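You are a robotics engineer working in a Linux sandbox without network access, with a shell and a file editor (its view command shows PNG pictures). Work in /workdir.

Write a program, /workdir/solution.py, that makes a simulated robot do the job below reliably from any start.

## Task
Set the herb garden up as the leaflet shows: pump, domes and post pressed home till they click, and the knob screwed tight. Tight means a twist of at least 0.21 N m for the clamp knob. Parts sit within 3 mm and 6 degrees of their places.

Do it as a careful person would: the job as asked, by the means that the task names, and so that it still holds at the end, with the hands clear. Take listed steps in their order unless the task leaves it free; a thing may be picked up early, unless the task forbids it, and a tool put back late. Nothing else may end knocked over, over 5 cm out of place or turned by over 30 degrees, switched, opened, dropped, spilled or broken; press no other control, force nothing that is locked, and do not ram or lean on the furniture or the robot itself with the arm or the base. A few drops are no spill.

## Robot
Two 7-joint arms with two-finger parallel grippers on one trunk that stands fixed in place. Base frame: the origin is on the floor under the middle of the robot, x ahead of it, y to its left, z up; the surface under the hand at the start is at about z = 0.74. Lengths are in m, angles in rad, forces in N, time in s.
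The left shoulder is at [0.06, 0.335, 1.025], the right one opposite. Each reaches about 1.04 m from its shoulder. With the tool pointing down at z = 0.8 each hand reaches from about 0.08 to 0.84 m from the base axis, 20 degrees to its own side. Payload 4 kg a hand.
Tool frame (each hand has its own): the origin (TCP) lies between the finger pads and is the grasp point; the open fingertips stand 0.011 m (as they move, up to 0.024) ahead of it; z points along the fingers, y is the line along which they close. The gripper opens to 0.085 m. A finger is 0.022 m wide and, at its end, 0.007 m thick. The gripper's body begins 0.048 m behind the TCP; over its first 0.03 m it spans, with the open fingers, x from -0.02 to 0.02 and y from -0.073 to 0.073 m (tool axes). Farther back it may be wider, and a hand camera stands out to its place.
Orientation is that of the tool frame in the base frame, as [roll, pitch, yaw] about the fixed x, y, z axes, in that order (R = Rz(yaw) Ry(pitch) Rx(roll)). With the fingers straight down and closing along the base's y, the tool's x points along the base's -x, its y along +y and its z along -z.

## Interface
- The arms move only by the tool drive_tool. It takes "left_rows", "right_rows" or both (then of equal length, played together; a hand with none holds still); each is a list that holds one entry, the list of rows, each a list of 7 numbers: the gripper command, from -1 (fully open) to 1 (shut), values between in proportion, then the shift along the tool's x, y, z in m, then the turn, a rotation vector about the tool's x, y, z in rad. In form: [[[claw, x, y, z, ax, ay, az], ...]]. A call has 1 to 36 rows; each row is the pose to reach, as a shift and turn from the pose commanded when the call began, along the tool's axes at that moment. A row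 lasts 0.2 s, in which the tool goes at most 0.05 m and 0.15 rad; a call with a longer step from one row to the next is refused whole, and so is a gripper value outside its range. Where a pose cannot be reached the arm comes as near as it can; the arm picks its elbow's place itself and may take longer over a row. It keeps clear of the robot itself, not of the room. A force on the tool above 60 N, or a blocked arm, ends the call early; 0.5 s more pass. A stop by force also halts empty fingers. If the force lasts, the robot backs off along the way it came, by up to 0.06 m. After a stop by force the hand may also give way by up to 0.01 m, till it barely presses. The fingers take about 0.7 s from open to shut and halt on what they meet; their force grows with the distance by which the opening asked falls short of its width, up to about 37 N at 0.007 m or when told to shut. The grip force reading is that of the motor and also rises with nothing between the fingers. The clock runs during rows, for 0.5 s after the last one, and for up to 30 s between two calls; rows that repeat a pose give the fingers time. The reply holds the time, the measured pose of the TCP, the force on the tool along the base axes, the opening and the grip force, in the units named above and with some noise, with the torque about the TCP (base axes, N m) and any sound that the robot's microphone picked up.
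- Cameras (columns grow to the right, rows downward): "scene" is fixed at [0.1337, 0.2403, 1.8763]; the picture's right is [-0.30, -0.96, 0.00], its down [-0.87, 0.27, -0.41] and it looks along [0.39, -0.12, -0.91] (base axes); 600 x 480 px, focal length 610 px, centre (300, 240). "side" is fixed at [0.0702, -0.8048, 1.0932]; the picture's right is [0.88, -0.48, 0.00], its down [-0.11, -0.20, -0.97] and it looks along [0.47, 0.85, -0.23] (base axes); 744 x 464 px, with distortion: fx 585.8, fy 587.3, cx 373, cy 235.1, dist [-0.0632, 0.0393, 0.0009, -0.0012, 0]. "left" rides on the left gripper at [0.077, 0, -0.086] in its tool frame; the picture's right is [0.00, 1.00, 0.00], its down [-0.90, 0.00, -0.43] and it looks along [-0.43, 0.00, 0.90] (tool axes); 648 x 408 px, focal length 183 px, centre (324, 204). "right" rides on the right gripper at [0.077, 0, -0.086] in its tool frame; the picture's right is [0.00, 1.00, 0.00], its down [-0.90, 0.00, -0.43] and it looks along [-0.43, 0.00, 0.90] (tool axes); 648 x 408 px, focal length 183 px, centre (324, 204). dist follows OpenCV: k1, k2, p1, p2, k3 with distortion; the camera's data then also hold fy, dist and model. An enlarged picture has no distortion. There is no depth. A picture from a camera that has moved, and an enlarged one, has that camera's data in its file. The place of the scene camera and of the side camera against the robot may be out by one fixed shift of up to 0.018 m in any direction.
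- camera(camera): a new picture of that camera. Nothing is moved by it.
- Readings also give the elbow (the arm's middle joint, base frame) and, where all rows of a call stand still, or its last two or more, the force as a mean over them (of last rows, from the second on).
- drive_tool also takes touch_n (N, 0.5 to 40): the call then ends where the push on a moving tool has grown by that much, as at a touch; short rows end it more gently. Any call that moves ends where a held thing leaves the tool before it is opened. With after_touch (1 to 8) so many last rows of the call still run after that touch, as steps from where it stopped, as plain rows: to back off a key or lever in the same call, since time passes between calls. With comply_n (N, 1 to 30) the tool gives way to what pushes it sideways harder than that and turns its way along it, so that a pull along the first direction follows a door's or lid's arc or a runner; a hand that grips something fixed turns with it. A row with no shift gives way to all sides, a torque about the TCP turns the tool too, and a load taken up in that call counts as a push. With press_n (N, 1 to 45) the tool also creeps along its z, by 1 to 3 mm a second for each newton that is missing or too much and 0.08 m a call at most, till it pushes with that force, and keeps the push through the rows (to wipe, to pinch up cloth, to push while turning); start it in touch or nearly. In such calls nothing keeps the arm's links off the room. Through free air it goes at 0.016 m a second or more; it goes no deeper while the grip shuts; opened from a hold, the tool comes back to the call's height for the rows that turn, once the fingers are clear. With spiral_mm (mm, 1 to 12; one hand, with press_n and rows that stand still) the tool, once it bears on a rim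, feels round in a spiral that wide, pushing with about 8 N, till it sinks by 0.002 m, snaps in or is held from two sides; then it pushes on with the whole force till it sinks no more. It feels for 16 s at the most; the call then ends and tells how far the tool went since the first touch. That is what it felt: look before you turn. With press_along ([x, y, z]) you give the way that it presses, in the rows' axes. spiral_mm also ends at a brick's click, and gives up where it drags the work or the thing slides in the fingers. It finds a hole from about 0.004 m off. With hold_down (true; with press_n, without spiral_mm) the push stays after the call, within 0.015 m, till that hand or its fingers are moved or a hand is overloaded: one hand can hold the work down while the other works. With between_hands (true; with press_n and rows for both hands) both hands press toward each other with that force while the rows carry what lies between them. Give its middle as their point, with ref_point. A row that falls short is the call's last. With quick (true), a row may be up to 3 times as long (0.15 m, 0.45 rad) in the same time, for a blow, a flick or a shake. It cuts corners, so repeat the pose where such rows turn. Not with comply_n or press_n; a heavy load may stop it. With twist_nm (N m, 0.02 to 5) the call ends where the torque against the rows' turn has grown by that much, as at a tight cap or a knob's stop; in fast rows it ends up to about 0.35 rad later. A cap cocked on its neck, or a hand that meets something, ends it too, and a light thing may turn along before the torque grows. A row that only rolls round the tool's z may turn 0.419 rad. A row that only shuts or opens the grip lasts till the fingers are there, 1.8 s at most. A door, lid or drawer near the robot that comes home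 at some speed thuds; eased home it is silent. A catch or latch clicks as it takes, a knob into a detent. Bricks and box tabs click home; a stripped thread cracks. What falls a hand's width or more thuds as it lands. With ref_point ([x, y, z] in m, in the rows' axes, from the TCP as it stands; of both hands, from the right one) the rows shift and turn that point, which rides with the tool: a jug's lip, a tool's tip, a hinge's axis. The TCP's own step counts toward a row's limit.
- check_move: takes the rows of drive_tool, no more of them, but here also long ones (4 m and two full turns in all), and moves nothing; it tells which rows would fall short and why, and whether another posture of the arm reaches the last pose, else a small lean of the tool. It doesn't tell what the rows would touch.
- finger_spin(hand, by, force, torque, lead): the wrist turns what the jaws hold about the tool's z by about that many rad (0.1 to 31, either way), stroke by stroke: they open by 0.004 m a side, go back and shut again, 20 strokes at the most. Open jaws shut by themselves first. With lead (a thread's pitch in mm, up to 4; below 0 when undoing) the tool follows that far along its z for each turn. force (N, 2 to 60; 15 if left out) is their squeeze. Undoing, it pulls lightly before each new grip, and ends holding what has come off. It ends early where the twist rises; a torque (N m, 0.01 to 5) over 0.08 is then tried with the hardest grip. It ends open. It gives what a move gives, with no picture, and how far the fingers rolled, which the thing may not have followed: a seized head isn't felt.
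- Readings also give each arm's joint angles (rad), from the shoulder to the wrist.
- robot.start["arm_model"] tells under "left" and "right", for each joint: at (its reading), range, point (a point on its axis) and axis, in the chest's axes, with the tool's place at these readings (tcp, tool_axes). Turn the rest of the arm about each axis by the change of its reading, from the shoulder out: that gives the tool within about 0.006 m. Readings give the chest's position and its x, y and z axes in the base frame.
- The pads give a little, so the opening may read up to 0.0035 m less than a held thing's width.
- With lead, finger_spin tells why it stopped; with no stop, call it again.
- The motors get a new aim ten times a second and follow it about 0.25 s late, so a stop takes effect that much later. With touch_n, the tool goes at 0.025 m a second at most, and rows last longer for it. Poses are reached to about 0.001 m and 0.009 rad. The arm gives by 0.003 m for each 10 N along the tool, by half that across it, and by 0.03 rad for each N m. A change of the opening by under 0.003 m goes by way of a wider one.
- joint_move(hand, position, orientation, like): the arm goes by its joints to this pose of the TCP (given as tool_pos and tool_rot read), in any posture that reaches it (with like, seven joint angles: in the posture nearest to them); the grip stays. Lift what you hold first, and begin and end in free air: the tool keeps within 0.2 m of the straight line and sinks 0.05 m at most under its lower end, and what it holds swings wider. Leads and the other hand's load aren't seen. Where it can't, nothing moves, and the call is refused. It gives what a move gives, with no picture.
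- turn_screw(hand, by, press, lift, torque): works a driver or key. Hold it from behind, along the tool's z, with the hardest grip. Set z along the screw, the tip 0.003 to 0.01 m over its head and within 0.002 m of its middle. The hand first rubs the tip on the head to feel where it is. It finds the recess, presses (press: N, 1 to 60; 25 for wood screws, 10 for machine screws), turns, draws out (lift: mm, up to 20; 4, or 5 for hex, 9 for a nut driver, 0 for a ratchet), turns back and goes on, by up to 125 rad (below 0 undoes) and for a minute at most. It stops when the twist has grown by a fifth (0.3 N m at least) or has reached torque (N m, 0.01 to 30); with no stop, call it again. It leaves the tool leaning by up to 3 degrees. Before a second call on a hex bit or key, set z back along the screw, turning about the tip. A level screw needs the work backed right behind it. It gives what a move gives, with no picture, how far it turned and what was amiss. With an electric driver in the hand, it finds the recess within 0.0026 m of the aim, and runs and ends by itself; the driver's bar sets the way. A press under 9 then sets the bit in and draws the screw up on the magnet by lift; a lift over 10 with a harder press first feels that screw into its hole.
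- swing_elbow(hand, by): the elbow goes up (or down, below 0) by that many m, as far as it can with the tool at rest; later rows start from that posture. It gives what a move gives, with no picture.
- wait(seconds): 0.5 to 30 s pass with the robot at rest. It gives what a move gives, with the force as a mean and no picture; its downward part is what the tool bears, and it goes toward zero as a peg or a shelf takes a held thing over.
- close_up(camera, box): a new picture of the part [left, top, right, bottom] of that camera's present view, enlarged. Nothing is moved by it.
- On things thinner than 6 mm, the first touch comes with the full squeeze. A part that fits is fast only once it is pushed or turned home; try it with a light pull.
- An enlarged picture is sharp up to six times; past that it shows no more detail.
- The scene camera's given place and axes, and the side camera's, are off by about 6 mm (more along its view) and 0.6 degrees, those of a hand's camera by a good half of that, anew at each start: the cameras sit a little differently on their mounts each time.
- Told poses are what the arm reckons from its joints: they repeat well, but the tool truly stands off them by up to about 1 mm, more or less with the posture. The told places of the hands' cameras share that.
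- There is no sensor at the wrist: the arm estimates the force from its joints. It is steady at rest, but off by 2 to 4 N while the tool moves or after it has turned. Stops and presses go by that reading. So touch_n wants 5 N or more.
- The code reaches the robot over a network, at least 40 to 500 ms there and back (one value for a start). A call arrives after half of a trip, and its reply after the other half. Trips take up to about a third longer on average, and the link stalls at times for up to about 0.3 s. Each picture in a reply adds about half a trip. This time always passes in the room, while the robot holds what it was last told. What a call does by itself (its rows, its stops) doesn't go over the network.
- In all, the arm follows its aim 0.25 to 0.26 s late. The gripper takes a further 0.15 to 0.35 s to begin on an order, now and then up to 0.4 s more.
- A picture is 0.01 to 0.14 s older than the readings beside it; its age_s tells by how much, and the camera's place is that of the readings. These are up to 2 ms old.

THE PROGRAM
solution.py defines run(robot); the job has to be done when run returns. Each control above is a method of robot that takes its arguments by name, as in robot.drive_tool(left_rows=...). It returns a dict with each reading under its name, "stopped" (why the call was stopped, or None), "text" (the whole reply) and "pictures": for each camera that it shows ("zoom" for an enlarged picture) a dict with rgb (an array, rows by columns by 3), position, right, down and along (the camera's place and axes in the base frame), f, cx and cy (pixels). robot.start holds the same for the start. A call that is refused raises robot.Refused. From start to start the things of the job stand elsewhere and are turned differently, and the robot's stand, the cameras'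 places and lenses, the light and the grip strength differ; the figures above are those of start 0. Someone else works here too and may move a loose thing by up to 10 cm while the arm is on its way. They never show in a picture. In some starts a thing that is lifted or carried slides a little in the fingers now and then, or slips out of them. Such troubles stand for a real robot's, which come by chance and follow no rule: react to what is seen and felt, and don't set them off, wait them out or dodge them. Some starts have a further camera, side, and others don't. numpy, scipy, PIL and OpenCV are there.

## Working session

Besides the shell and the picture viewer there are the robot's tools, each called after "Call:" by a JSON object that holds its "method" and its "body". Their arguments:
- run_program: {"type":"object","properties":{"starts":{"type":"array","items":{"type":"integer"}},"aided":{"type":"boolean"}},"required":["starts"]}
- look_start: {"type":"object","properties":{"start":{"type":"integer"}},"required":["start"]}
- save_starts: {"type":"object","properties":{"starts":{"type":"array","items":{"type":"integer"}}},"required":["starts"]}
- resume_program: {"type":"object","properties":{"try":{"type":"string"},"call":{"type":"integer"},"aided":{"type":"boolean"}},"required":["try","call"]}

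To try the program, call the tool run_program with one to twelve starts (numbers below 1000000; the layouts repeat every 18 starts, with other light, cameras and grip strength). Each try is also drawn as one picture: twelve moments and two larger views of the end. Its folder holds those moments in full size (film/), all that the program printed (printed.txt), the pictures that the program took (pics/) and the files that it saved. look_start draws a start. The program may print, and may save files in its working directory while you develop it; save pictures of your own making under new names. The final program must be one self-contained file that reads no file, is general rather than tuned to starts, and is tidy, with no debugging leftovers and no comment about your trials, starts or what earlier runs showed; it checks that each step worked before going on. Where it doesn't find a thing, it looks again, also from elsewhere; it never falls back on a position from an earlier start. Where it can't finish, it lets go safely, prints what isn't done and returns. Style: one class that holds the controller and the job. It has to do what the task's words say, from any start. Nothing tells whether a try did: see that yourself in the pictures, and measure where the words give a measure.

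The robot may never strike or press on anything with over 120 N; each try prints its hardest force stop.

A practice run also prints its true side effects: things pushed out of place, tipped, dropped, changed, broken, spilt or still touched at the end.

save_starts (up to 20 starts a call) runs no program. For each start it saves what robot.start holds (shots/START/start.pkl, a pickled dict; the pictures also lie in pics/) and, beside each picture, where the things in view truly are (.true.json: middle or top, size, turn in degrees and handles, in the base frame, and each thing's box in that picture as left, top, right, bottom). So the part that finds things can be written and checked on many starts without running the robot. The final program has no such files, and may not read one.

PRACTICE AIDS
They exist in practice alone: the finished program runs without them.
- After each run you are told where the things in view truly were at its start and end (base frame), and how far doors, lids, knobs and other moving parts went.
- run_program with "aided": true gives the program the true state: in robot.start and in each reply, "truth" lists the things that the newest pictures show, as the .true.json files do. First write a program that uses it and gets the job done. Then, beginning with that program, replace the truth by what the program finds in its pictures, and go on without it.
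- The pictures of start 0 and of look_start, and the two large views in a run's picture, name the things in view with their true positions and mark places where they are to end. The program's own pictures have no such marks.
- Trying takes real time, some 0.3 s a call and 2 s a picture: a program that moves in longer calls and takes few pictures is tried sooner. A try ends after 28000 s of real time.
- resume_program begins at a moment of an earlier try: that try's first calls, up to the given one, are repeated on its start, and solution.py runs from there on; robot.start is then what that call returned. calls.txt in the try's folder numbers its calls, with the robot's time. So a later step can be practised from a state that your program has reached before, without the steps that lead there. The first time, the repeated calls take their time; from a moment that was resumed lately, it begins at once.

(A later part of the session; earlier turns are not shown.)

```bash
cd /workdir; cat src/50_robot.py
```

```text
# ---------------------------------------------------------------- the controller and the job

class Gardener:
    """Drives the arms and builds the garden. A setback is raised as a RuntimeError and tried again."""

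    def __init__(self, robot):
        self.robot = robot
        self.reading = robot.start
        self.openings = dict.fromkeys(SIDES, 0.0)
        self.slack = dict.fromkeys(SIDES, np.eye(4))        # from each tool to the pose that it was told
        self.mounts = dict.fromkeys([*SIDES, "scene"], np.eye(4))
        self.calibrated = False
        self.things = []            # what stands on the table, each with its kind and its frame
        self.load = None            # the transfer whose part is in the fingers
        self.astray = {}            # the kinds of which one may have fallen, and about where
        self.misses = []            # where a part was seen but could not be taken
        self.shunned = []           # the spare places that an arm did not get to
        self.stuck = set(SIDES)     # the arms that need a fresh posture
        self.clicked = False
        first, *self.to_do = leaflet_steps()
        self.built = [first]
        self.kinds = dict(KINDS)    # here the tank's kind grows with what is built into it
        self.tight = False
        self.patience = PATIENCE

    # ------------------------------------------------------------ moving

    def tool(self, hand):
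        turn = Rotation.from_euler("xyz", self.reading[f"{hand}_tool_rot"]).as_rotvec()
        return pose(self.reading[f"{hand}_tool_pos"], turn)

    def aim(self, hand):
        return self.tool(hand) @ self.slack[hand]

    def width(self, hand):
        return self.reading[f"{hand}_grip_width"]

    def miss(self, hand, goal):
        """How far the tool is from a pose, with a turn counted at a lever of 0.1 m."""
        error = inv(self.tool(hand)) @ goal
        return max(norm(error[:3, 3]), 0.1 * norm(turn_of(error)))

    def drive(self, hand, tools, **options):
        """Takes the tool through the poses; tells why it was stopped, if it was."""
        claw = 1 - 2 * min(self.openings[hand], WIDEST) / WIDEST
        for first in range(0, len(tools), 36):
            batch = tools[first:first + 36]
            before = self.tool(self.load.hand if self.load else hand)
            rows = np.array([(claw, *move[:3, 3], *turn_of(move)) for move in inv(self.aim(hand)) @ batch])
            self.reading = self.robot.drive_tool(**{f"{hand}_rows": [rows.round(6).tolist()]}, **options)
            arrived = self.miss(hand, batch[-1]) < 2 * MM
            self.slack[hand] = part_way(inv(self.tool(hand)) @ batch[-1], 0.7 if arrived else 0)
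            self.clicked |= any(sound in str(self.reading.get("heard")) for sound in ("snap", "click"))
            if self.load and self.width(self.load.hand) < self.load.grip.width - 5 * MM:
                name = self.load.part.kind.name
                self.astray[name], self.load = (before + self.tool(self.load.hand))[:3, 3] / 2, None
                raise RuntimeError(f"the {name} slipped out of the fingers")
            if self.reading["stopped"]:
                return self.reading["stopped"]
            if self.miss(hand, batch[-1]) > 0.02:
                return "out of reach"
        return None

    def grip(self, hand, opening):
        self.openings[hand] = opening
        self.drive(hand, [self.aim(hand)])
        self.drive(hand, [self.aim(hand)] * 2)

    def feel(self, hand, goal, force, step=5 * MM):
        """Goes straight and slowly toward a pose; tells whether a push of that force ended the move."""
        return bool(self.drive(hand, between(self.aim(hand), goal, step), touch_n=force))

    def shift(self, hand, goal):
        """Goes straight to a pose nearby, through free air."""
        for _ in range(2):
            stopped = self.drive(hand, between(self.aim(hand), goal, 0.015))
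            if not stopped:
                return
        self.stuck.add(hand)
        raise RuntimeError(f"the {hand} hand was stopped: {stopped}")

    def travel(self, hand, goal):
        """Goes to a pose by a way that clears everything, once the other hand has stood back."""
        for other in SIDES:
            if other != hand and self.miss(other, self.parking(other)) > 0.02:
                self.go(other, self.parking(other))
        if abs(self.reading[f"{hand}_joint angles"][2]) > 1.3 and not self.load:
            self.straighten(hand)
        self.go(hand, goal)

    def go(self, hand, goal):
        """Goes to a pose over everything in between; a stop for a part that was lost before is passed over."""
        load = self.load if self.load and self.load.hand == hand else None
        balls = hand_balls(load.grip.width if load else self.openings[hand], load)
        for _ in range(2):
            tools = route(hand, self.tool(hand), goal, balls, self.bodies(), 0.03 if load else 0.04)
            stopped = self.drive(hand, tools) if tools else "no free way"
            if not stopped:
                return
            if "left the tool" not in stopped:
                break
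        self.stuck.add(hand)
        raise RuntimeError(f"the {hand} hand did not get through: {stopped}")

    @staticmethod
    def parking(hand):
        return tool_pose((0.2, 0.6 * SIDES[hand], 1.1), 1.1 * SIDES[hand])

    def park(self):
        for hand in SIDES:
            if self.miss(hand, self.parking(hand)) > 0.02:
                self.go(hand, self.parking(hand))

    def straighten(self, hand):
        """Takes the hand high above everything, where the arm can swing into its plain posture, elbow up."""
        home = tool_pose((0.42, 0.38 * SIDES[hand], 1.14), 0)
        if self.things:
            self.attempt(self.go, hand, home)
        if self.tool(hand)[2, 3] < 1.1:
            inward = 0.15 * (SHOULDERS[hand] - self.tool(hand)[:3, 3])
            above = shifted(self.tool(hand), (*inward[:2], 1.12 - self.tool(hand)[2, 3]))
            self.drive(hand, between(self.aim(hand), above, 0.02), **({"touch_n": 15} if self.things else {}))
        self.stuck.discard(hand)
        if self.tool(hand)[2, 3] > 1.09:
            orientation = Rotation.from_matrix(home[:3, :3]).as_euler("xyz")
            self.reading = self.robot.joint_move(hand=hand, position=home[:3, 3].tolist(),
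                                                 orientation=orientation.tolist(), like=ELBOW_UP)

    # ------------------------------------------------------------ looking

    def named(self, name):
        return [thing for thing in self.things if thing.kind.name == name]

    @property
    def tank(self):
        if not self.named("tank"):
            raise RuntimeError("the tank is not in sight")
        return self.named("tank")[0]

    def bodies(self, *without):
        return [(thing.kind.body, thing.frame) for thing in self.things
                if not any(thing is other for other in without)]

    def forget(self, *things):
        self.things = [thing for thing in self.things if not any(thing is other for other in things)]

    def note(self, thing):
        self.things.append(thing)
        if is_packed(thing):
            self.forget(*self.named("block"))
            self.things.append(Record(kind=EMPTY_BLOCK, frame=thing.frame @ inv(IN_BLOCK)))

    def lose(self, part):
        self.forget(part)
        self.astray[part.kind.name] = middle_of(part)
        self.misses.append(middle_of(part))

    def look(self, hand, points=None, margin=15):
        """A view from the hand's camera, enlarged round the points if there are any."""
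        if points is None:
            picture = self.robot.camera(camera=hand)["pictures"][hand]
        else:
            lens = self.robot.start["pictures"][hand]
            size = np.array(np.shape(lens["rgb"])[1::-1])
            local = carry(inv(self.tool(hand) @ HAND_CAMERA @ self.mounts[hand]), points)
            pixels = lens["f"] * local[:, :2] / np.maximum(local[:, 2:], MM) + (lens["cx"], lens["cy"])
            low, high = np.clip([pixels.min(axis=0) - margin, pixels.max(axis=0) + margin], 0, size)
            half = size / 2 * max(*(high - low) / size, 1 / 6)
            middle = np.clip((low + high) / 2, half, size - half)
            window = np.rint([*(middle - half), *(middle + half)]).astype(int).tolist()
            picture = self.robot.close_up(camera=hand, box=window)["pictures"]["zoom"]
        view = make_view(picture, self.mounts[hand])
        view.tool = view.frame @ inv(HAND_CAMERA @ self.mounts[hand])
        view.covers = [(gripper(round(self.width(hand), 3)), view.tool)]
        return view

    def scene_picture(self):
        """The scene camera's picture at twice its size, pieced together, with both arms out of the way."""
        self.park()
        whole = self.robot.camera(camera="scene")["pictures"]["scene"]
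        height, width = np.array(np.shape(whole["rgb"])[:2]) // 2
        rgb = cv2.resize(np.asarray(whole["rgb"], np.float32), None, fx=2, fy=2)
        for left, top in product((0, width), (0, height)):
            window = np.array([left, top, left + width, top + height]).tolist()
            tile = self.robot.close_up(camera="scene", box=window)["pictures"]["zoom"]["rgb"]
            tile = cv2.resize(np.asarray(tile, np.float32), (2 * width, 2 * height))
            quarter = rgb[2 * top:2 * (top + height), 2 * left:2 * (left + width)]
            quarter[:] = tile * np.median((quarter + 1) / (tile + 1), axis=(0, 1))
        return {**whole, "rgb": rgb, **{key: 2 * whole[key] for key in ("f", "cx", "cy")}}

    @staticmethod
    def nearer_hand(point):
        return min(SIDES, key=lambda hand: norm(point - SHOULDERS[hand]))

    def look_round(self, hand, points, margin):
        """Views of the points from one side, from the front and from the other side."""
        x, y, _ = points.mean(axis=0) - SHOULDERS[hand]
        bearing = upright(SHOULDERS[hand] * (1, 1, 0), np.arctan2(y, x))
        radius = np.clip(np.hypot(x, y) - 0.1, 0.25, 0.58)
        for side in (SIDES[hand], 0, -SIDES[hand]):
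            self.travel(hand, bearing @ tool_pose((radius, 0.07 * side, 1.05), 1.3 * side, 0 if side else radius))
            yield self.look(hand, points, margin)

    def missing(self, names=KINDS):
        """For each kind of which some are unaccounted for, how many."""
        away = [step.kind.name for step in self.built[1:]] + ([self.load.part.kind.name] if self.load else [])
        counts = {name: KINDS[name].count - away.count(name) - len(self.named(name)) for name in names}
        return {name: count for name, count in counts.items() if count > 0}

    def check_things(self, view, wanted=None):
        """Measures again the wanted part and whatever else the view shows well; forgets what is gone."""
        for thing in [thing for thing in self.things if thing.kind.grips]:
            kind, own = (PACKED_POST, self.named("block")) if is_packed(thing) else (thing.kind, [])
            views = covered([view], self.bodies(thing, *own))
            sharp = norm(thing.frame[:3, 3] - view.eye) / view.f < 1.8 * MM
            if thing is wanted or sharp and colour_share(views, kind, thing.frame)[1] > 0.75:
                thing.frame, score = settle(views, kind, thing.frame, 12 * MM, whole=False)
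                self.forget(thing)
                if score > STILL_THERE:
                    self.note(thing)

    def sightings(self, views, kind, area, count, fallen):
        """The likeliest things of a kind in the views, each with its score."""
        seats = [self.tank.frame @ step.seat @ step.sag for step in self.next_steps()
                 if step.kind is kind and len(views) > 1 and self.named("tank")]
        hits = search(covered(views, self.bodies()), kind, area, count, fallen, seats)
        if kind.name == "post":
            for frame, score in search(covered(views, self.bodies(*self.named("block"))), PACKED_POST, area):
                _, own = settle(covered(views, [(BLOCK, frame @ inv(IN_BLOCK))]), kind, frame, 3 * MM, whole=False)
                hits.append((frame, min(score, own) + 0.05))
        things = [(Record(kind=kind, frame=frame), score) for frame, score in hits]
        return best_first([(thing, score - 0.07 * sum(norm(middle_of(thing) - miss) < 0.015 for miss in self.misses))
                           for thing, score in things])[:count]

    def find(self, views, kind, area, needed, count=1):
        """Notes the things of a kind that show well enough: in one view if they stand, in several however they lie."""
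        for thing, score in self.sightings(views, kind, area, count, len(views) > 1):
            if score > needed:
                self.note(thing)

    def glance(self, view, area, names=KINDS):
        """Finds missing parts in a single view, unless they may have fallen."""
        for name, count in self.missing(names).items():
            if name == "tank" or name not in self.astray:
                self.find([view], self.kinds[name], area, FOUND if name == "tank" else SURE, count)

    def likely_spots(self, scene, names):
        """Where to look for the missing parts, the likeliest spot first, each with the score needed there."""
        hints = [(spot, FOUND) for spot in self.astray.values()]
        for name in self.missing(names):
            hints += [(middle_of(thing), score)
                      for thing, score in self.sightings([scene], self.kinds[name], WORK_AREA, 3, True)]
        spots = [spot for spot, _ in best_first(hints)]
        for needed, spots in ((SURE, spots), (SURE - 0.08, spots), (SURE, list(grid(WORK_AREA + (0.12, 0), 0.22)))):
            while spots:
                yield spots[0], needed
                spots = [spot for spot in spots if norm((spot - spots[0])[:2]) > 0.09]

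    def survey(self, names=KINDS):
        """Accounts for every part: from the scene camera, else by looking round one spot after another."""
        if not self.missing(names):
            return
        scene = make_view(self.scene_picture(), self.mounts["scene"])
        self.check_things(scene)
        self.glance(scene, WORK_AREA, names)
        for spot, needed in self.likely_spots(scene, names):
            if not self.missing(names):
                return
            area, hand = area_round(spot, 0.13), self.nearer_hand(spot)
            self.openings[hand] = WIDEST
            views = list(self.look_round(hand, np.array(list(product(*area, (TABLE, TABLE + 0.08)))), 5))
            self.check_things(views[1])
            for name, count in self.missing(names).items():
                self.find(views, self.kinds[name], area, needed, count)
        if self.missing(names):
            self.patience -= PATIENCE // 2
            raise RuntimeError("not found: " + ", ".join(self.missing(names)))

    def calibrate_hand(self, hand):
        """Finds how the hand's camera sits, from its shut fingers and from three views of the tank."""
        self.openings[hand], sightings = 0, []
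< truncated lines 284-364 >
...    """Stands a part on a free place or, failing that, lays it there; False if no hand can get at it."""
        obstacles = self.bodies(part)
        for rest in part.kind.rests:
            places, surcharges = spare_places(part, rest, [*obstacles, *keep_free, *self.shunned])
            transfer = best_transfer(part, places, obstacles, HOVER, surcharges)
            if transfer:
                if self.take(transfer):
                    self.lift(transfer)
                    self.set_down(transfer.target)
                return True
        return False

    def make_room(self, part):
        """Moves the nearest loose part out of the way of the hand that is to take this one."""
        middle = middle_of(part)
        loose = [thing for thing in self.things if thing.kind.grips and thing is not part and thing is not self.tank]
        gaps = [distance_to(thing.kind.body, thing.frame, [middle])[0] for thing in loose]
        if not any(self.move_aside(loose[i], [(ELBOW_ROOM, pose(middle))]) for i in np.argsort(gaps) if gaps[i] < 0.1):
            self.lose(part)
            raise RuntimeError(f"no hand can get at the {part.kind.name}")

    def unload(self):
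        """Puts the held part on the handiest free place."""
        load, obstacles = self.load, self.bodies()
        spare = [spare_places(load.part, rest, obstacles + self.shunned) for rest in load.part.kind.rests]
        if load.part.kind.name == "post":
            spare = [(turned(block.frame @ IN_BLOCK, 4), 0) for block in self.named("block")] + spare
        for places, surcharges in spare:
            costs = effort(load.hand, places @ inv(load.hold), load.grip.width + WIDER_TO_LEAVE, obstacles, HOVER)
            if np.isfinite(costs.min()):
                self.set_down(places[np.argmin(costs + surcharges)])
                return
        raise RuntimeError(f"there is no place to set the {load.part.kind.name} down")

    def set_down(self, place):
        load, hand = self.load, self.load.hand
        self.shunned.append((DOME, pose(place[:3, 3])))
        self.travel(hand, raised(place @ inv(load.hold), HOVER))
        self.measure_load(self.look(hand, carry(self.tool(hand) @ load.hold, load.part.kind.body.corners)))
        goal = place @ inv(load.hold)
        self.shift(hand, raised(goal, 35 * MM))
        self.feel(hand, raised(goal, -6 * MM), 7, 2 * MM)
        load.part.frame = place
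        self.note(load.part)
        self.let_go(hand, load.grip.width + WIDER_TO_TAKE)
        self.shunned.pop()

    # ------------------------------------------------------------ the tank

    def within_reach(self, hand, frame, points):
        """Whether upright fingers easily get to the points of a tank that stands at that pose."""
        wrists = carry(frame, points) + WRIST_TO_TCP * UP
        return norm(wrists - SHOULDERS[hand], axis=1).max() < 0.715

    def plan_pull(self, hand, points):
        """The shortest slide of the tank that brings the points within reach, and the parts in its way."""
        tank, options = self.tank, []
        others = [(thing, carry(thing.frame, thing.kind.body.points[::5])) for thing in self.things if thing is not tank]
        for angle in np.radians(np.arange(90, 271, 10)):
            way = [shifted(tank.frame, length * np.array([np.cos(angle), np.sin(angle), 0]))
                   for length in np.arange(0, 0.3, 0.01)]
            count = next((k + 2 for k, frame in enumerate(way) if self.within_reach(hand, frame, points)), 0)
            in_way = []
            for thing, outline in others if count else ():
                gaps = [distance_to(TANK, frame, outline).min() for frame in way[:count]]
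                if min(gaps) < min(12 * MM, gaps[0] - 2 * MM):
                    in_way.append(thing)
            if count and all(thing.kind.grips for thing in in_way):
                cost = 0.01 * count + sum(0.05 + thing.kind.body.radius for thing in in_way)
                options.append((cost + 0.01 * abs(angle - np.pi), way[:count], in_way))
        if not options:
            raise RuntimeError("the tank can't be brought within reach")
        return min(options, key=lambda option: option[0])[1:]

    def pull_tank(self, hand, points):
        """One move toward having the tank within reach: clears a part out of its way, or slides it nearer."""
        tank = self.tank
        way, in_way = self.plan_pull(hand, points)
        if in_way:
            self.move_aside(in_way[0], [(TANK, frame) for frame in way[::-2]])
            return
        transfer = best_transfer(tank, np.array(way[-1:]), self.bodies(tank), HOVER)
        if not transfer:
            raise RuntimeError("no hand can get at the tank")
        if self.take(transfer):
            hand = transfer.hand
            self.feel(hand, shifted(self.tool(hand), (way[-1] - way[0])[:3, 3]), 30)
            tank.frame = shifted(tank.frame, (self.tool(hand) @ transfer.hold - tank.frame)[:3, 3] * (1, 1, 0))
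            self.let_go(hand, transfer.opening)
            self.check_things(self.look(hand), tank)

    # ------------------------------------------------------------ seating parts

    def viewpoint(self, step, seat):
        """A tool pose above and beside the seat from which the camera sees past the held part to it."""
        load, tank = self.load, self.tank.frame
        rim = carry(tank @ step.host.seat, step.host.kind.body.points)
        rim = rim[distance_to(step.kind.body, tank @ seat, rim) < 8 * MM]
        above = raised(tank @ seat @ inv(load.hold), step.lift)
        offsets = np.vstack([ring(radius, 0, count=12) for radius in (20, 45, 75)])
        tools = np.array([shifted(above, offset) for offset in offsets])
        gaps = clearances(hand_balls(load.grip.width, load), tools, self.bodies()).min(axis=1)
        costs = 0.1 * strain(load.hand, tools) + 0.1 * excess(gaps, 12 * MM, 5 * MM) + 4 * norm(offsets, axis=1)
        for k, tool in enumerate(tools):
            covers = [(step.kind.body, tool @ load.hold), (gripper(load.grip.width), tool)] + self.bodies()
            costs[k] -= in_sight(rim, covers, (tool @ HAND_CAMERA)[:3, 3]).mean()
        return (tools[costs.argmin()] if np.isfinite(costs.min()) else above), rim

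    def measure_seat(self, view, step):
        """The tank's pose as the step's seat has it: the part that bears the seat has some play."""
        tank, host = self.tank, step.host
        views = covered([view], [(step.kind.body, view.tool @ self.load.hold)] + self.bodies(tank))
        tank.frame, score = settle(views, tank.kind, tank.frame, 8 * MM, whole=False)
        if score < STILL_THERE:
            return None
        if host.host is None:
            return tank.frame
        rest = [(other.kind.body, tank.frame @ other.seat) for other in self.built if other is not host]
        play = (2 * MM, 2 * MM, 0, 0, 0, 0.01 if host.kind.name == "deck" else 0)
        frame, score = fit(covered(views, rest), host.kind.body, tank.frame @ host.seat, play)
        return frame @ inv(host.seat) if score > STILL_THERE else tank.frame

    def find_tank_again(self):
        """Looks for the tank from the scene camera, with the part still in the hand."""
        tank, view = self.tank, make_view(self.scene_picture(), self.mounts["scene"])
        for frame, score in search(covered([view], self.bodies(tank)), tank.kind, area_round(tank.frame[:3, 3], 0.2)):
            if score > FOUND:
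                tank.frame = frame

    def push_home(self, step, goal):
        """Lowers the held part, feels round if it catches on a rim, and presses it; True once it is home."""
        def caught():
            return not self.clicked and (self.tool(hand) - goal)[2, 3] > step.home

        hand, self.clicked = self.load.hand, False
        if not self.feel(hand, raised(goal, step.entry), 8, 3 * MM):
            self.feel(hand, raised(goal, -6 * MM), 7, 1.5 * MM)
        if step.kind.body.radius < LONG and caught():
            down = -self.aim(hand)[2, :3]
            self.drive(hand, [self.aim(hand)] * 2, press_n=9, spiral_mm=4, press_along=down.tolist())
        for k in range(1, 15):      # a long part would lever the hand round if it were slid: it is lifted between tries
            if step.kind.body.radius > LONG and caught():
                beside = shifted(goal, 0.75 * MM * k ** 0.5 * np.array([np.cos(2.4 * k), np.sin(2.4 * k), 0]))
                lifted = raised(self.tool(hand), 3 * MM)
                above = raised(beside, (lifted - goal)[2, 3])
                self.drive(hand, [lifted, lifted, above])
                self.feel(hand, raised(beside, -6 * MM), 10 if step.kind.clicks else 7, 1.5 * MM)
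        for force in (14, 22, 30):
            if step.kind.clicks and not self.clicked and not caught():
                self.feel(hand, raised(self.tool(hand), -(6 + 0.4 * force) * MM), force, 2 * MM)
        return self.clicked if step.kind.clicks else abs((self.tool(hand) - goal)[2, 3]) < step.home

    def seat_load(self, step):
        """Brings the held part to its seat, with fresh measurements for each try, and leaves it there."""
        load, hand = self.load, self.load.hand
        seat = inv(self.tank.frame) @ load.target
        seat = max(turned(step.seat, step.kind.symmetry), key=lambda copy: np.sum(copy[:3, :3] * seat[:3, :3]))
        for _ in range(4):
            tool, rim = self.viewpoint(step, seat)
            self.travel(hand, tool)
            view = self.look(hand, np.vstack([rim, carry(tool @ load.hold, step.kind.body.corners)]), margin=30)
            self.measure_load(view)
            tank = self.measure_seat(view, step)
            if tank is None:
                self.find_tank_again()
                continue
            goal = tank @ seat @ inv(load.hold)
            self.shift(hand, raised(goal, step.lift))
            if self.push_home(step, goal):
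                self.let_go(hand, load.grip.width + WIDER_TO_LEAVE, max(step.lift, 0.04))
                return tank @ seat @ step.sag
            self.shift(hand, raised(goal, step.lift))
        raise RuntimeError(f"the {step.kind.name} does not go onto its seat")

    def check_seated(self, hand, step, place):
        """Makes sure by sight that a part which gives no click has stayed where it was left."""
        view = self.look(hand, carry(place, step.kind.body.corners), margin=25)
        spread = (1.5 * MM, 1.5 * MM, 6 * MM, 0.08, 0.08, 0.03)
        frame, score = fit(covered([view], self.bodies()), step.kind.body, place, spread)
        too_high = step.kind.body.radius > LONG and (frame - place)[2, 3] > 4 * MM
        if step.doubts < 2 and (score < FOUND or too_high):
            step.doubts += 1
            self.astray[step.kind.name] = place[:3, 3]
            raise RuntimeError(f"the {step.kind.name} does not sit as it should")

    def note_built(self, step):
        self.to_do = [other for other in self.to_do if other is not step]
        self.built.append(step)
        self.patience, self.astray, self.misses = PATIENCE, {}, []
        closed = any(other.kind.name == "deck" for other in self.built)
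        body = joined([(other.kind.body, other.seat @ other.sag) for other in self.built])
        grips = KINDS["tank"].grips[:1 if closed else None]
        self.tank.kind = self.kinds["tank"] = kind_of("tank", body, grips=grips)

    def next_steps(self):
        """The leaflet's next step, for each seat that it has left."""
        return [step for step in self.to_do if step.kind is self.to_do[0].kind]

    def advance(self):
        """One move toward the leaflet's next step: on the tank, on the part's way, or the step itself."""
        self.survey()
        name, tank = self.to_do[0].kind.name, self.tank
        if name in UPRIGHT_WORK:
            carried, points = UPRIGHT_WORK[name]
            hand = "left" if self.named(carried)[0].frame[1, 3] > 0 else "right"
            if not self.within_reach(hand, tank.frame, points):
                self.pull_tank(hand, points)
                return
        step = min(self.next_steps(), key=lambda step: (tank.frame @ step.seat)[1, 3])
        part = min(self.named(name), key=lambda thing: (stands(thing.frame), thing.frame[1, 3]))
        seats, transfer = turned(tank.frame @ step.seat, part.kind.symmetry), None
        if stands(part.frame) or name == "post":
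            transfer = best_transfer(part, seats, self.bodies(part), step.lift)
        if not transfer:
            if not self.move_aside(part):
                self.make_room(part)
        elif self.take(transfer):
            self.lift(transfer)
            place = self.seat_load(step)
            if not step.kind.clicks:
                self.check_seated(transfer.hand, step, place)
            self.note_built(step)

    def tighten(self):
        """Spins the knob down its stud until the twist is well above what the leaflet asks."""
        step = self.built[-1]
        knob, grip = self.tank.frame @ step.seat, step.kind.grips[0]
        hand = self.nearer_hand(knob[:3, 3])
        x, y, _ = knob[:3, 3] - SHOULDERS[hand]
        grasp = inv(knob) @ tool_pose(knob[:3, 3] + fingertip(grip.width) * UP, np.arctan2(y, x))
        self.openings[hand] = grip.width + WIDER_TO_TAKE
        self.travel(hand, raised(knob @ grasp, 0.035))
        view = self.look(hand, carry(knob, KNOB.corners), margin=30)
        knob, score = settle([view], step.kind, knob, 6 * MM)
        if score < STILL_THERE:
            raise RuntimeError("the knob is not on its stud")
        for _ in range(7):
            self.feel(hand, knob @ grasp, 12)
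            self.reading = self.robot.finger_spin(hand=hand, by=25, force=20, torque=TWIST, lead=1.0)
            if "torque" in (self.reading["stopped"] or ""):
                self.tight = True
                break
        self.let_go(hand, self.openings[hand], 0.03)
        if not self.tight:
            raise RuntimeError("the knob does not get tight")

    # ------------------------------------------------------------ the job

    def next_move(self):
        if self.stuck:
            self.straighten(min(self.stuck))
        elif self.load:
            self.unload()
        elif not self.calibrated:
            self.calibrate()
        elif self.to_do:
            self.advance()
        else:
            self.tighten()

    def attempt(self, move, *arguments):
        try:
            move(*arguments)
        except (RuntimeError, self.robot.Refused) as setback:
            print("Setback:", setback)

    def run(self):
        while not self.tight and self.patience > 0:
            self.patience -= 1
            self.attempt(self.next_move)
        if self.load:
            self.attempt(self.unload)
        self.attempt(self.park)
        if self.tight:
            print("Done: all parts are home and the knob is tight.")
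        else:
            print("Not done:", ", ".join([step.kind.name for step in self.to_do] + ["tightening the knob"]))


def run(robot):
    Gardener(robot).run()
```

```bash
cd /workdir; sed -n 280,368p src/50_robot.py; cat devtail.py
```

```text
    def calibrate_hand(self, hand):
        """Finds how the hand's camera sits, from its shut fingers and from three views of the tank."""
        self.openings[hand], sightings = 0, []
        for view in self.look_round(hand, carry(self.tank.frame, TANK.corners), 30):
            for frame, score in search([view], self.tank.kind, area_round(self.tank.frame[:3, 3], 0.09)):
                if score > FOUND:
                    self.tank.frame = frame
                    sightings.append((view, TANK, fit([view], TANK, frame, [0.01] * 3 + [0.015] * 3)[0], None))
        view = self.look(hand, carry(self.tool(hand), SHUT_FINGERS.corners))
        view.covers = [(KNUCKLES, view.tool)]
        seen, _ = fit([view], SHUT_FINGERS, view.tool, [0.012] * 3 + [0.006] * 3, tolerance=0.15 * MM)
        mount, tank, error = solve_mount(sightings + [(view, SHUT_FINGERS, seen, view.tool)], self.tank.frame)
        if len(sightings) < 2 or error > 0.004:
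            raise RuntimeError(f"the views of the {hand} camera do not agree")
        self.mounts[hand] = mount
        self.tank.frame = upright((*tank[:2, 3], TABLE), yaw_of(tank))

    def calibrate(self):
        """Finds how all three cameras sit on their mounts, and then where everything stands."""
        self.things, self.mounts = [], dict.fromkeys(self.mounts, np.eye(4))
        view = make_view(self.scene_picture())
        for kind in (STANDING_LEAFLET, KINDS["tank"]):
            self.find([view], kind, WORK_AREA, FOUND)
        self.survey(["tank"])
        for hand in SIDES:
            self.calibrate_hand(hand)
        picture = self.scene_picture()
        view = make_view(picture)
        for frame, score in search([view], self.tank.kind, area_round(self.tank.frame[:3, 3], 0.09)):
            if score > STILL_THERE:
                sight = pose(frame[:3, 3], turn_of(view.frame))
                seen, _ = fit([view], TANK, frame, [0.015, 0.015, 0.04] + [0.01] * 3, sight, 1.2 * MM)
                self.mounts["scene"] = solve_mount([(view, TANK, seen, self.tank.frame)])[0]
        self.things, self.calibrated = [self.tank], True
        view = make_view(picture, self.mounts["scene"])
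        self.find([view], STANDING_LEAFLET, WORK_AREA, FOUND)
        self.glance(view, WORK_AREA)

    # ------------------------------------------------------------ handling parts

    def take(self, transfer):
        """Looks at the part from above and grips it; False if things have moved, so that the plan is void."""
        hand, part = transfer.hand, transfer.part
        self.openings[hand] = transfer.opening
        self.travel(hand, over(part.frame @ transfer.grasp, HOVER))
        view, planned = self.look(hand), part.frame
        self.check_things(view, part)
        if self.missing() or norm((part.frame - planned)[:3, 3]) > 6 * MM:
            self.glance(view, area_round(planned[:3, 3], 0.2))
            return False
        goal = part.frame @ transfer.grasp
        self.shift(hand, over(goal, HOVER - 10 * MM))
        blocked = self.feel(hand, over(goal, 5 * MM), 12) or self.feel(hand, goal, 12, 2 * MM)
        if not blocked:
            self.grip(hand, 0)
        if blocked or abs(self.width(hand) - transfer.grip.width) > 3.5 * MM:
            self.lose(part)
            self.let_go(hand, transfer.opening)
            raise RuntimeError(f"the fingers did not get hold of the {part.kind.name}")
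        return True

    def lift(self, transfer):
        self.load = transfer
        self.forget(transfer.part)
        self.shift(transfer.hand, raised(self.tool(transfer.hand), HOVER))

    def let_go(self, hand, opening, height=HOVER):
        self.load = None
        self.grip(hand, opening)
        self.shift(hand, raised(self.tool(hand), height))

    def measure_load(self, view):
        """Finds how the part sits in the fingers; it may have slid, or turned between the pads."""
        load = self.load
        frame = view.tool @ load.hold
        pivot = pose(carry(frame, load.grip.point), turn_of(view.tool))
        fits = [fit([view], load.part.kind.body, frame, (slide, 0.5 * MM, sink, 0.015, turn, 0.015), pivot, 0.4 * MM)
                for slide, sink, turn in ((1.5 * MM, 0.5 * MM, 0.03), (8 * MM, 8 * MM, 0.3))]
        frame, score = fits[1] if fits[1][1] > fits[0][1] + 0.05 else fits[0]
        if score > STILL_THERE:
            load.hold = inv(view.tool) @ frame

    def move_aside(self, part, keep_free=()):
        """Stands a part on a free place or, failing that, lays it there; False if no hand can get at it."""
        obstacles = self.bodies(part)
        for rest in part.kind.rests:
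            places, surcharges = spare_places(part, rest, [*obstacles, *keep_free, *self.shunned])
            transfer = best_transfer(part, places, obstacles, HOVER, surcharges)


# ======================= dev logging =======================
_DROPS = {}; _SHARE = (0.0, 0.4); _SEED = 0  #CONFIG
import sys, time, functools, pickle
np.set_printoptions(precision=3, suppress=True, linewidth=200)
_G = {'truth': [], 'n': 0, 'pics': {}}
def _p(f): return '[%.1f %.1f %.1f|y%.1f l%.1f]' % (*(f[:3, 3] / MM), np.degrees(yaw_of(f)), np.degrees(np.arccos(np.clip(f[2, 2], -1, 1))))
def _d(f): return '(%.1f %.1f %.1f|%.1f %.1f %.1f)' % (*(f[:3, 3] / MM), *np.degrees(turn_of(f)))
def _true(name, body, f):
    if name == 'tank': body = TANK
    c = carry(f, body.middle); L = [t for t in _G['truth'] if t['name'].split()[-1] == name]
    if not L: return ''
    t = min(L, key=lambda t: norm(c - t['centre'])); e = (c - t['centre']) / MM; k = KINDS[name].symmetry if name in KINDS else 4
    return ' ERR(%.1f %.1f %.1f%s tilt%s)' % (*e, ' y%.1f' % np.degrees(wrap((yaw_of(f) - np.radians(t['yaw'])) * k) / k) if k < ROUND else '', t['tilt'])
class _R:
    def __init__(s, r): s._r = r; s.start = r.start; s.Refused = r.Refused
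    def __getattr__(s, n):
        def f(**kw):
            g = _G['g']
            if n == 'drive_tool' and g.load and _G.get('drop') and 'touch_n' not in kw and len(kw.get(g.load.hand + '_rows', [[]])[0]) > 5:
                _G['drop'] -= 1
                if not _G['drop']:
                    rows = kw[g.load.hand + '_rows'][0]; k = int(_RND.uniform(*_SHARE) * len(rows)); print('  INJECT', g.load.part.kind.name, k, len(rows))
                    op = 1 - 2 * (g.load.grip.width + 0.012) / WIDEST
                    s._r.drive_tool(**{g.load.hand + '_rows': [rows[:k] + [[op] + r[1:] for r in (rows[k:k + 4] + rows[-1:] * 4)[:4]]]}); _G['n'] += 1
                    for _ in range(2): s._r.drive_tool(**{g.load.hand + '_rows': [[[op] + [0] * 6]]}); _G['n'] += 1
                    kw = {g.load.hand + '_rows': [[[1] + [0] * 6]]}
            r = getattr(s._r, n)(**kw); _G['n'] += 1
            if r.get('pictures'): _G['truth'] = r.get('truth', []); _G['pic'] = _G['n']; g = _G['g']; _G['pics'][_G['n']] = dict(truth=_G['truth'], camera=kw['camera'], mounts=dict(g.mounts), things=[(t.kind.name, t.frame) for t in g.things], widths={h: g.width(h) for h in SIDES}, hold=g.load and g.load.hold, built=[(b.kind.name, b.seat) for b in g.built])
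            if 'time' in r: _G['t'] = r['time']
            if n not in ('camera', 'close_up'):
                h = kw.get('hand') or [k[:-5] for k in kw if k.endswith('_rows')][0]
                x = [l.replace('the force on the tool changed by as much as was asked', 'TOUCH').split('; the commanded')[0][:250] for l in r['text'].split('\n') if not l.startswith(('left_', 'right_', 'time', 'chest')) and 'joints allow' not in l]
                print('      #%d t%.1f %s %s' % (_G['n'], r['time'], h[0], n[:5]), len(kw.get(h + '_rows', [[]])[0]), kw.get('touch_n', 'SPIRAL' if 'spiral_mm' in kw else ''), r[h + '_tool_pos'], 'F', r[h + '_contact_force'], 'w', r[h + '_grip_width'], 'q', np.round(r[h + '_joint angles'], 1), *x)
            return r
        return f
def _wrap(name, before=None, after=None):
    fn = getattr(Gardener, name)
    def g(self, *a, **k):
        c = before(self, *a) if before else None
        r = fn(self, *a, **k)
        if after: after(self, r, c, *a)
        return r
    setattr(Gardener, name, g)
_names = {id(v): k for k, v in list(globals().items()) if isinstance(v, Record) and hasattr(v, 'solids')}
_fit, _settle, _search, _bt, _sm = fit, settle, search, best_transfer, solve_mount
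def fit(views, body, frame, *a, **k):
    r = _fit(views, body, frame, *a, **k); n = _names.get(id(body), 'tank').lower()
    if not _G.get('quiet'): print('   fit', n, 'pic', _G.get('pic'), '%.2f' % r[1], _d(inv(frame) @ r[0]), _true(n, body, r[0]))
    return r
def settle(view, kind, frame, *a, **k):
    q = _G.get('quiet'); _G['quiet'] = 1; r = _settle(view, kind, frame, *a, **k); _G['quiet'] = q
    if not q: print('   settle', kind.name, 'pic', _G.get('pic'), '%.2f' % r[1], 'col %.2f %.2f' % colour_share(view, kind, r[0]), _d(inv(frame) @ r[0]), _true(kind.name, kind.body, r[0]))
    return r
def search(view, kind, *a, **k):
    t = time.process_time(); _G['quiet'] = 1; r = _search(view, kind, *a, **k); _G['quiet'] = 0
    print('   search', kind.name, 'x%d' % len(view), 'pic', _G.get('pic'), *['%.2f%s%s' % (s, _p(f), _true(kind.name, kind.body, f) if _G['g'].calibrated else '') for f, s in r], '%.1fs' % (time.process_time() - t)); return r
def best_transfer(part, *a):
    t = time.process_time(); r = _bt(part, *a)
    if r:
        g = part.frame @ r.grasp; e = r.target @ inv(r.hold)
        print('  PLAN', part.kind.name, _p(part.frame), r.hand, 'grip', r.grip.point / MM, 'head %.0f>%.0f tilt %.0f>%.0f' % tuple(np.degrees([heading_of(g), heading_of(e), np.arcsin(g[2, 0]), np.arcsin(e[2, 0])])), 'to', _p(r.target), 'cost %.1f %.1fs' % (r.cost, time.process_time() - t), '#%d' % _G['n'])
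    else: print('  PLAN', part.kind.name, _p(part.frame), 'NONE')
    return r
def solve_mount(*a):
    r = _sm(*a); print('  MOUNT', _d(r[0]), 'err %.2f' % (r[2] * 1000)); return r
_wrap('push_home', None, lambda s, r, c, step, goal, *a: print('  PUSH', step.kind.name, r, 'click', s.clicked, 'off', _d(inv(goal @ s.load.hold) @ s.tool(s.load.hand) @ s.load.hold), '#%d t%.0f' % (_G['n'], _G['t'])))
_wrap('take', None, lambda s, r, c, t: print('  TAKE', r, 'w %.1f' % (s.width(t.hand) / MM)))
def _scene(s, r, c):
    if s.calibrated:
        print('  TRUTH', s.missing(), *[(t['name'].split()[-1], t['centre'], t['tilt'], t['foot_top_z'][0]) for t in _G['truth'] if t['name'].split()[-1] in s.missing() or t['tilt'] > 4 and 'leaf' not in t['name']])
_wrap('scene_picture', None, _scene)
def _lift(s, t):
    n = t.part.kind.name
    if _DROPS.get(n, 0) > 0 and stands(t.part.frame) and _G.get('dropped') != len(s.built): _DROPS[n] -= 1; _G["drop"] = 2; _G["dropped"] = len(s.built)
    else: _G["drop"] = 0
_wrap('lift', _lift)
def run(robot):
    global _RND; _RND = np.random.default_rng(int(robot.start['left_tool_pos'][0] * 1e4) + _SEED)
    out = sys.stdout; sys.stdout = open('log.txt', 'w', buffering=1)
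    g = _G['g'] = Gardener(_R(robot))
    try: g.run()
    finally: pickle.dump(_G['pics'], open('dev.pkl', 'wb')); print('END left', [s.kind.name for s in g.to_do], 'tight', g.tight, 'cpu %.0f' % time.process_time()); sys.stdout = out
```

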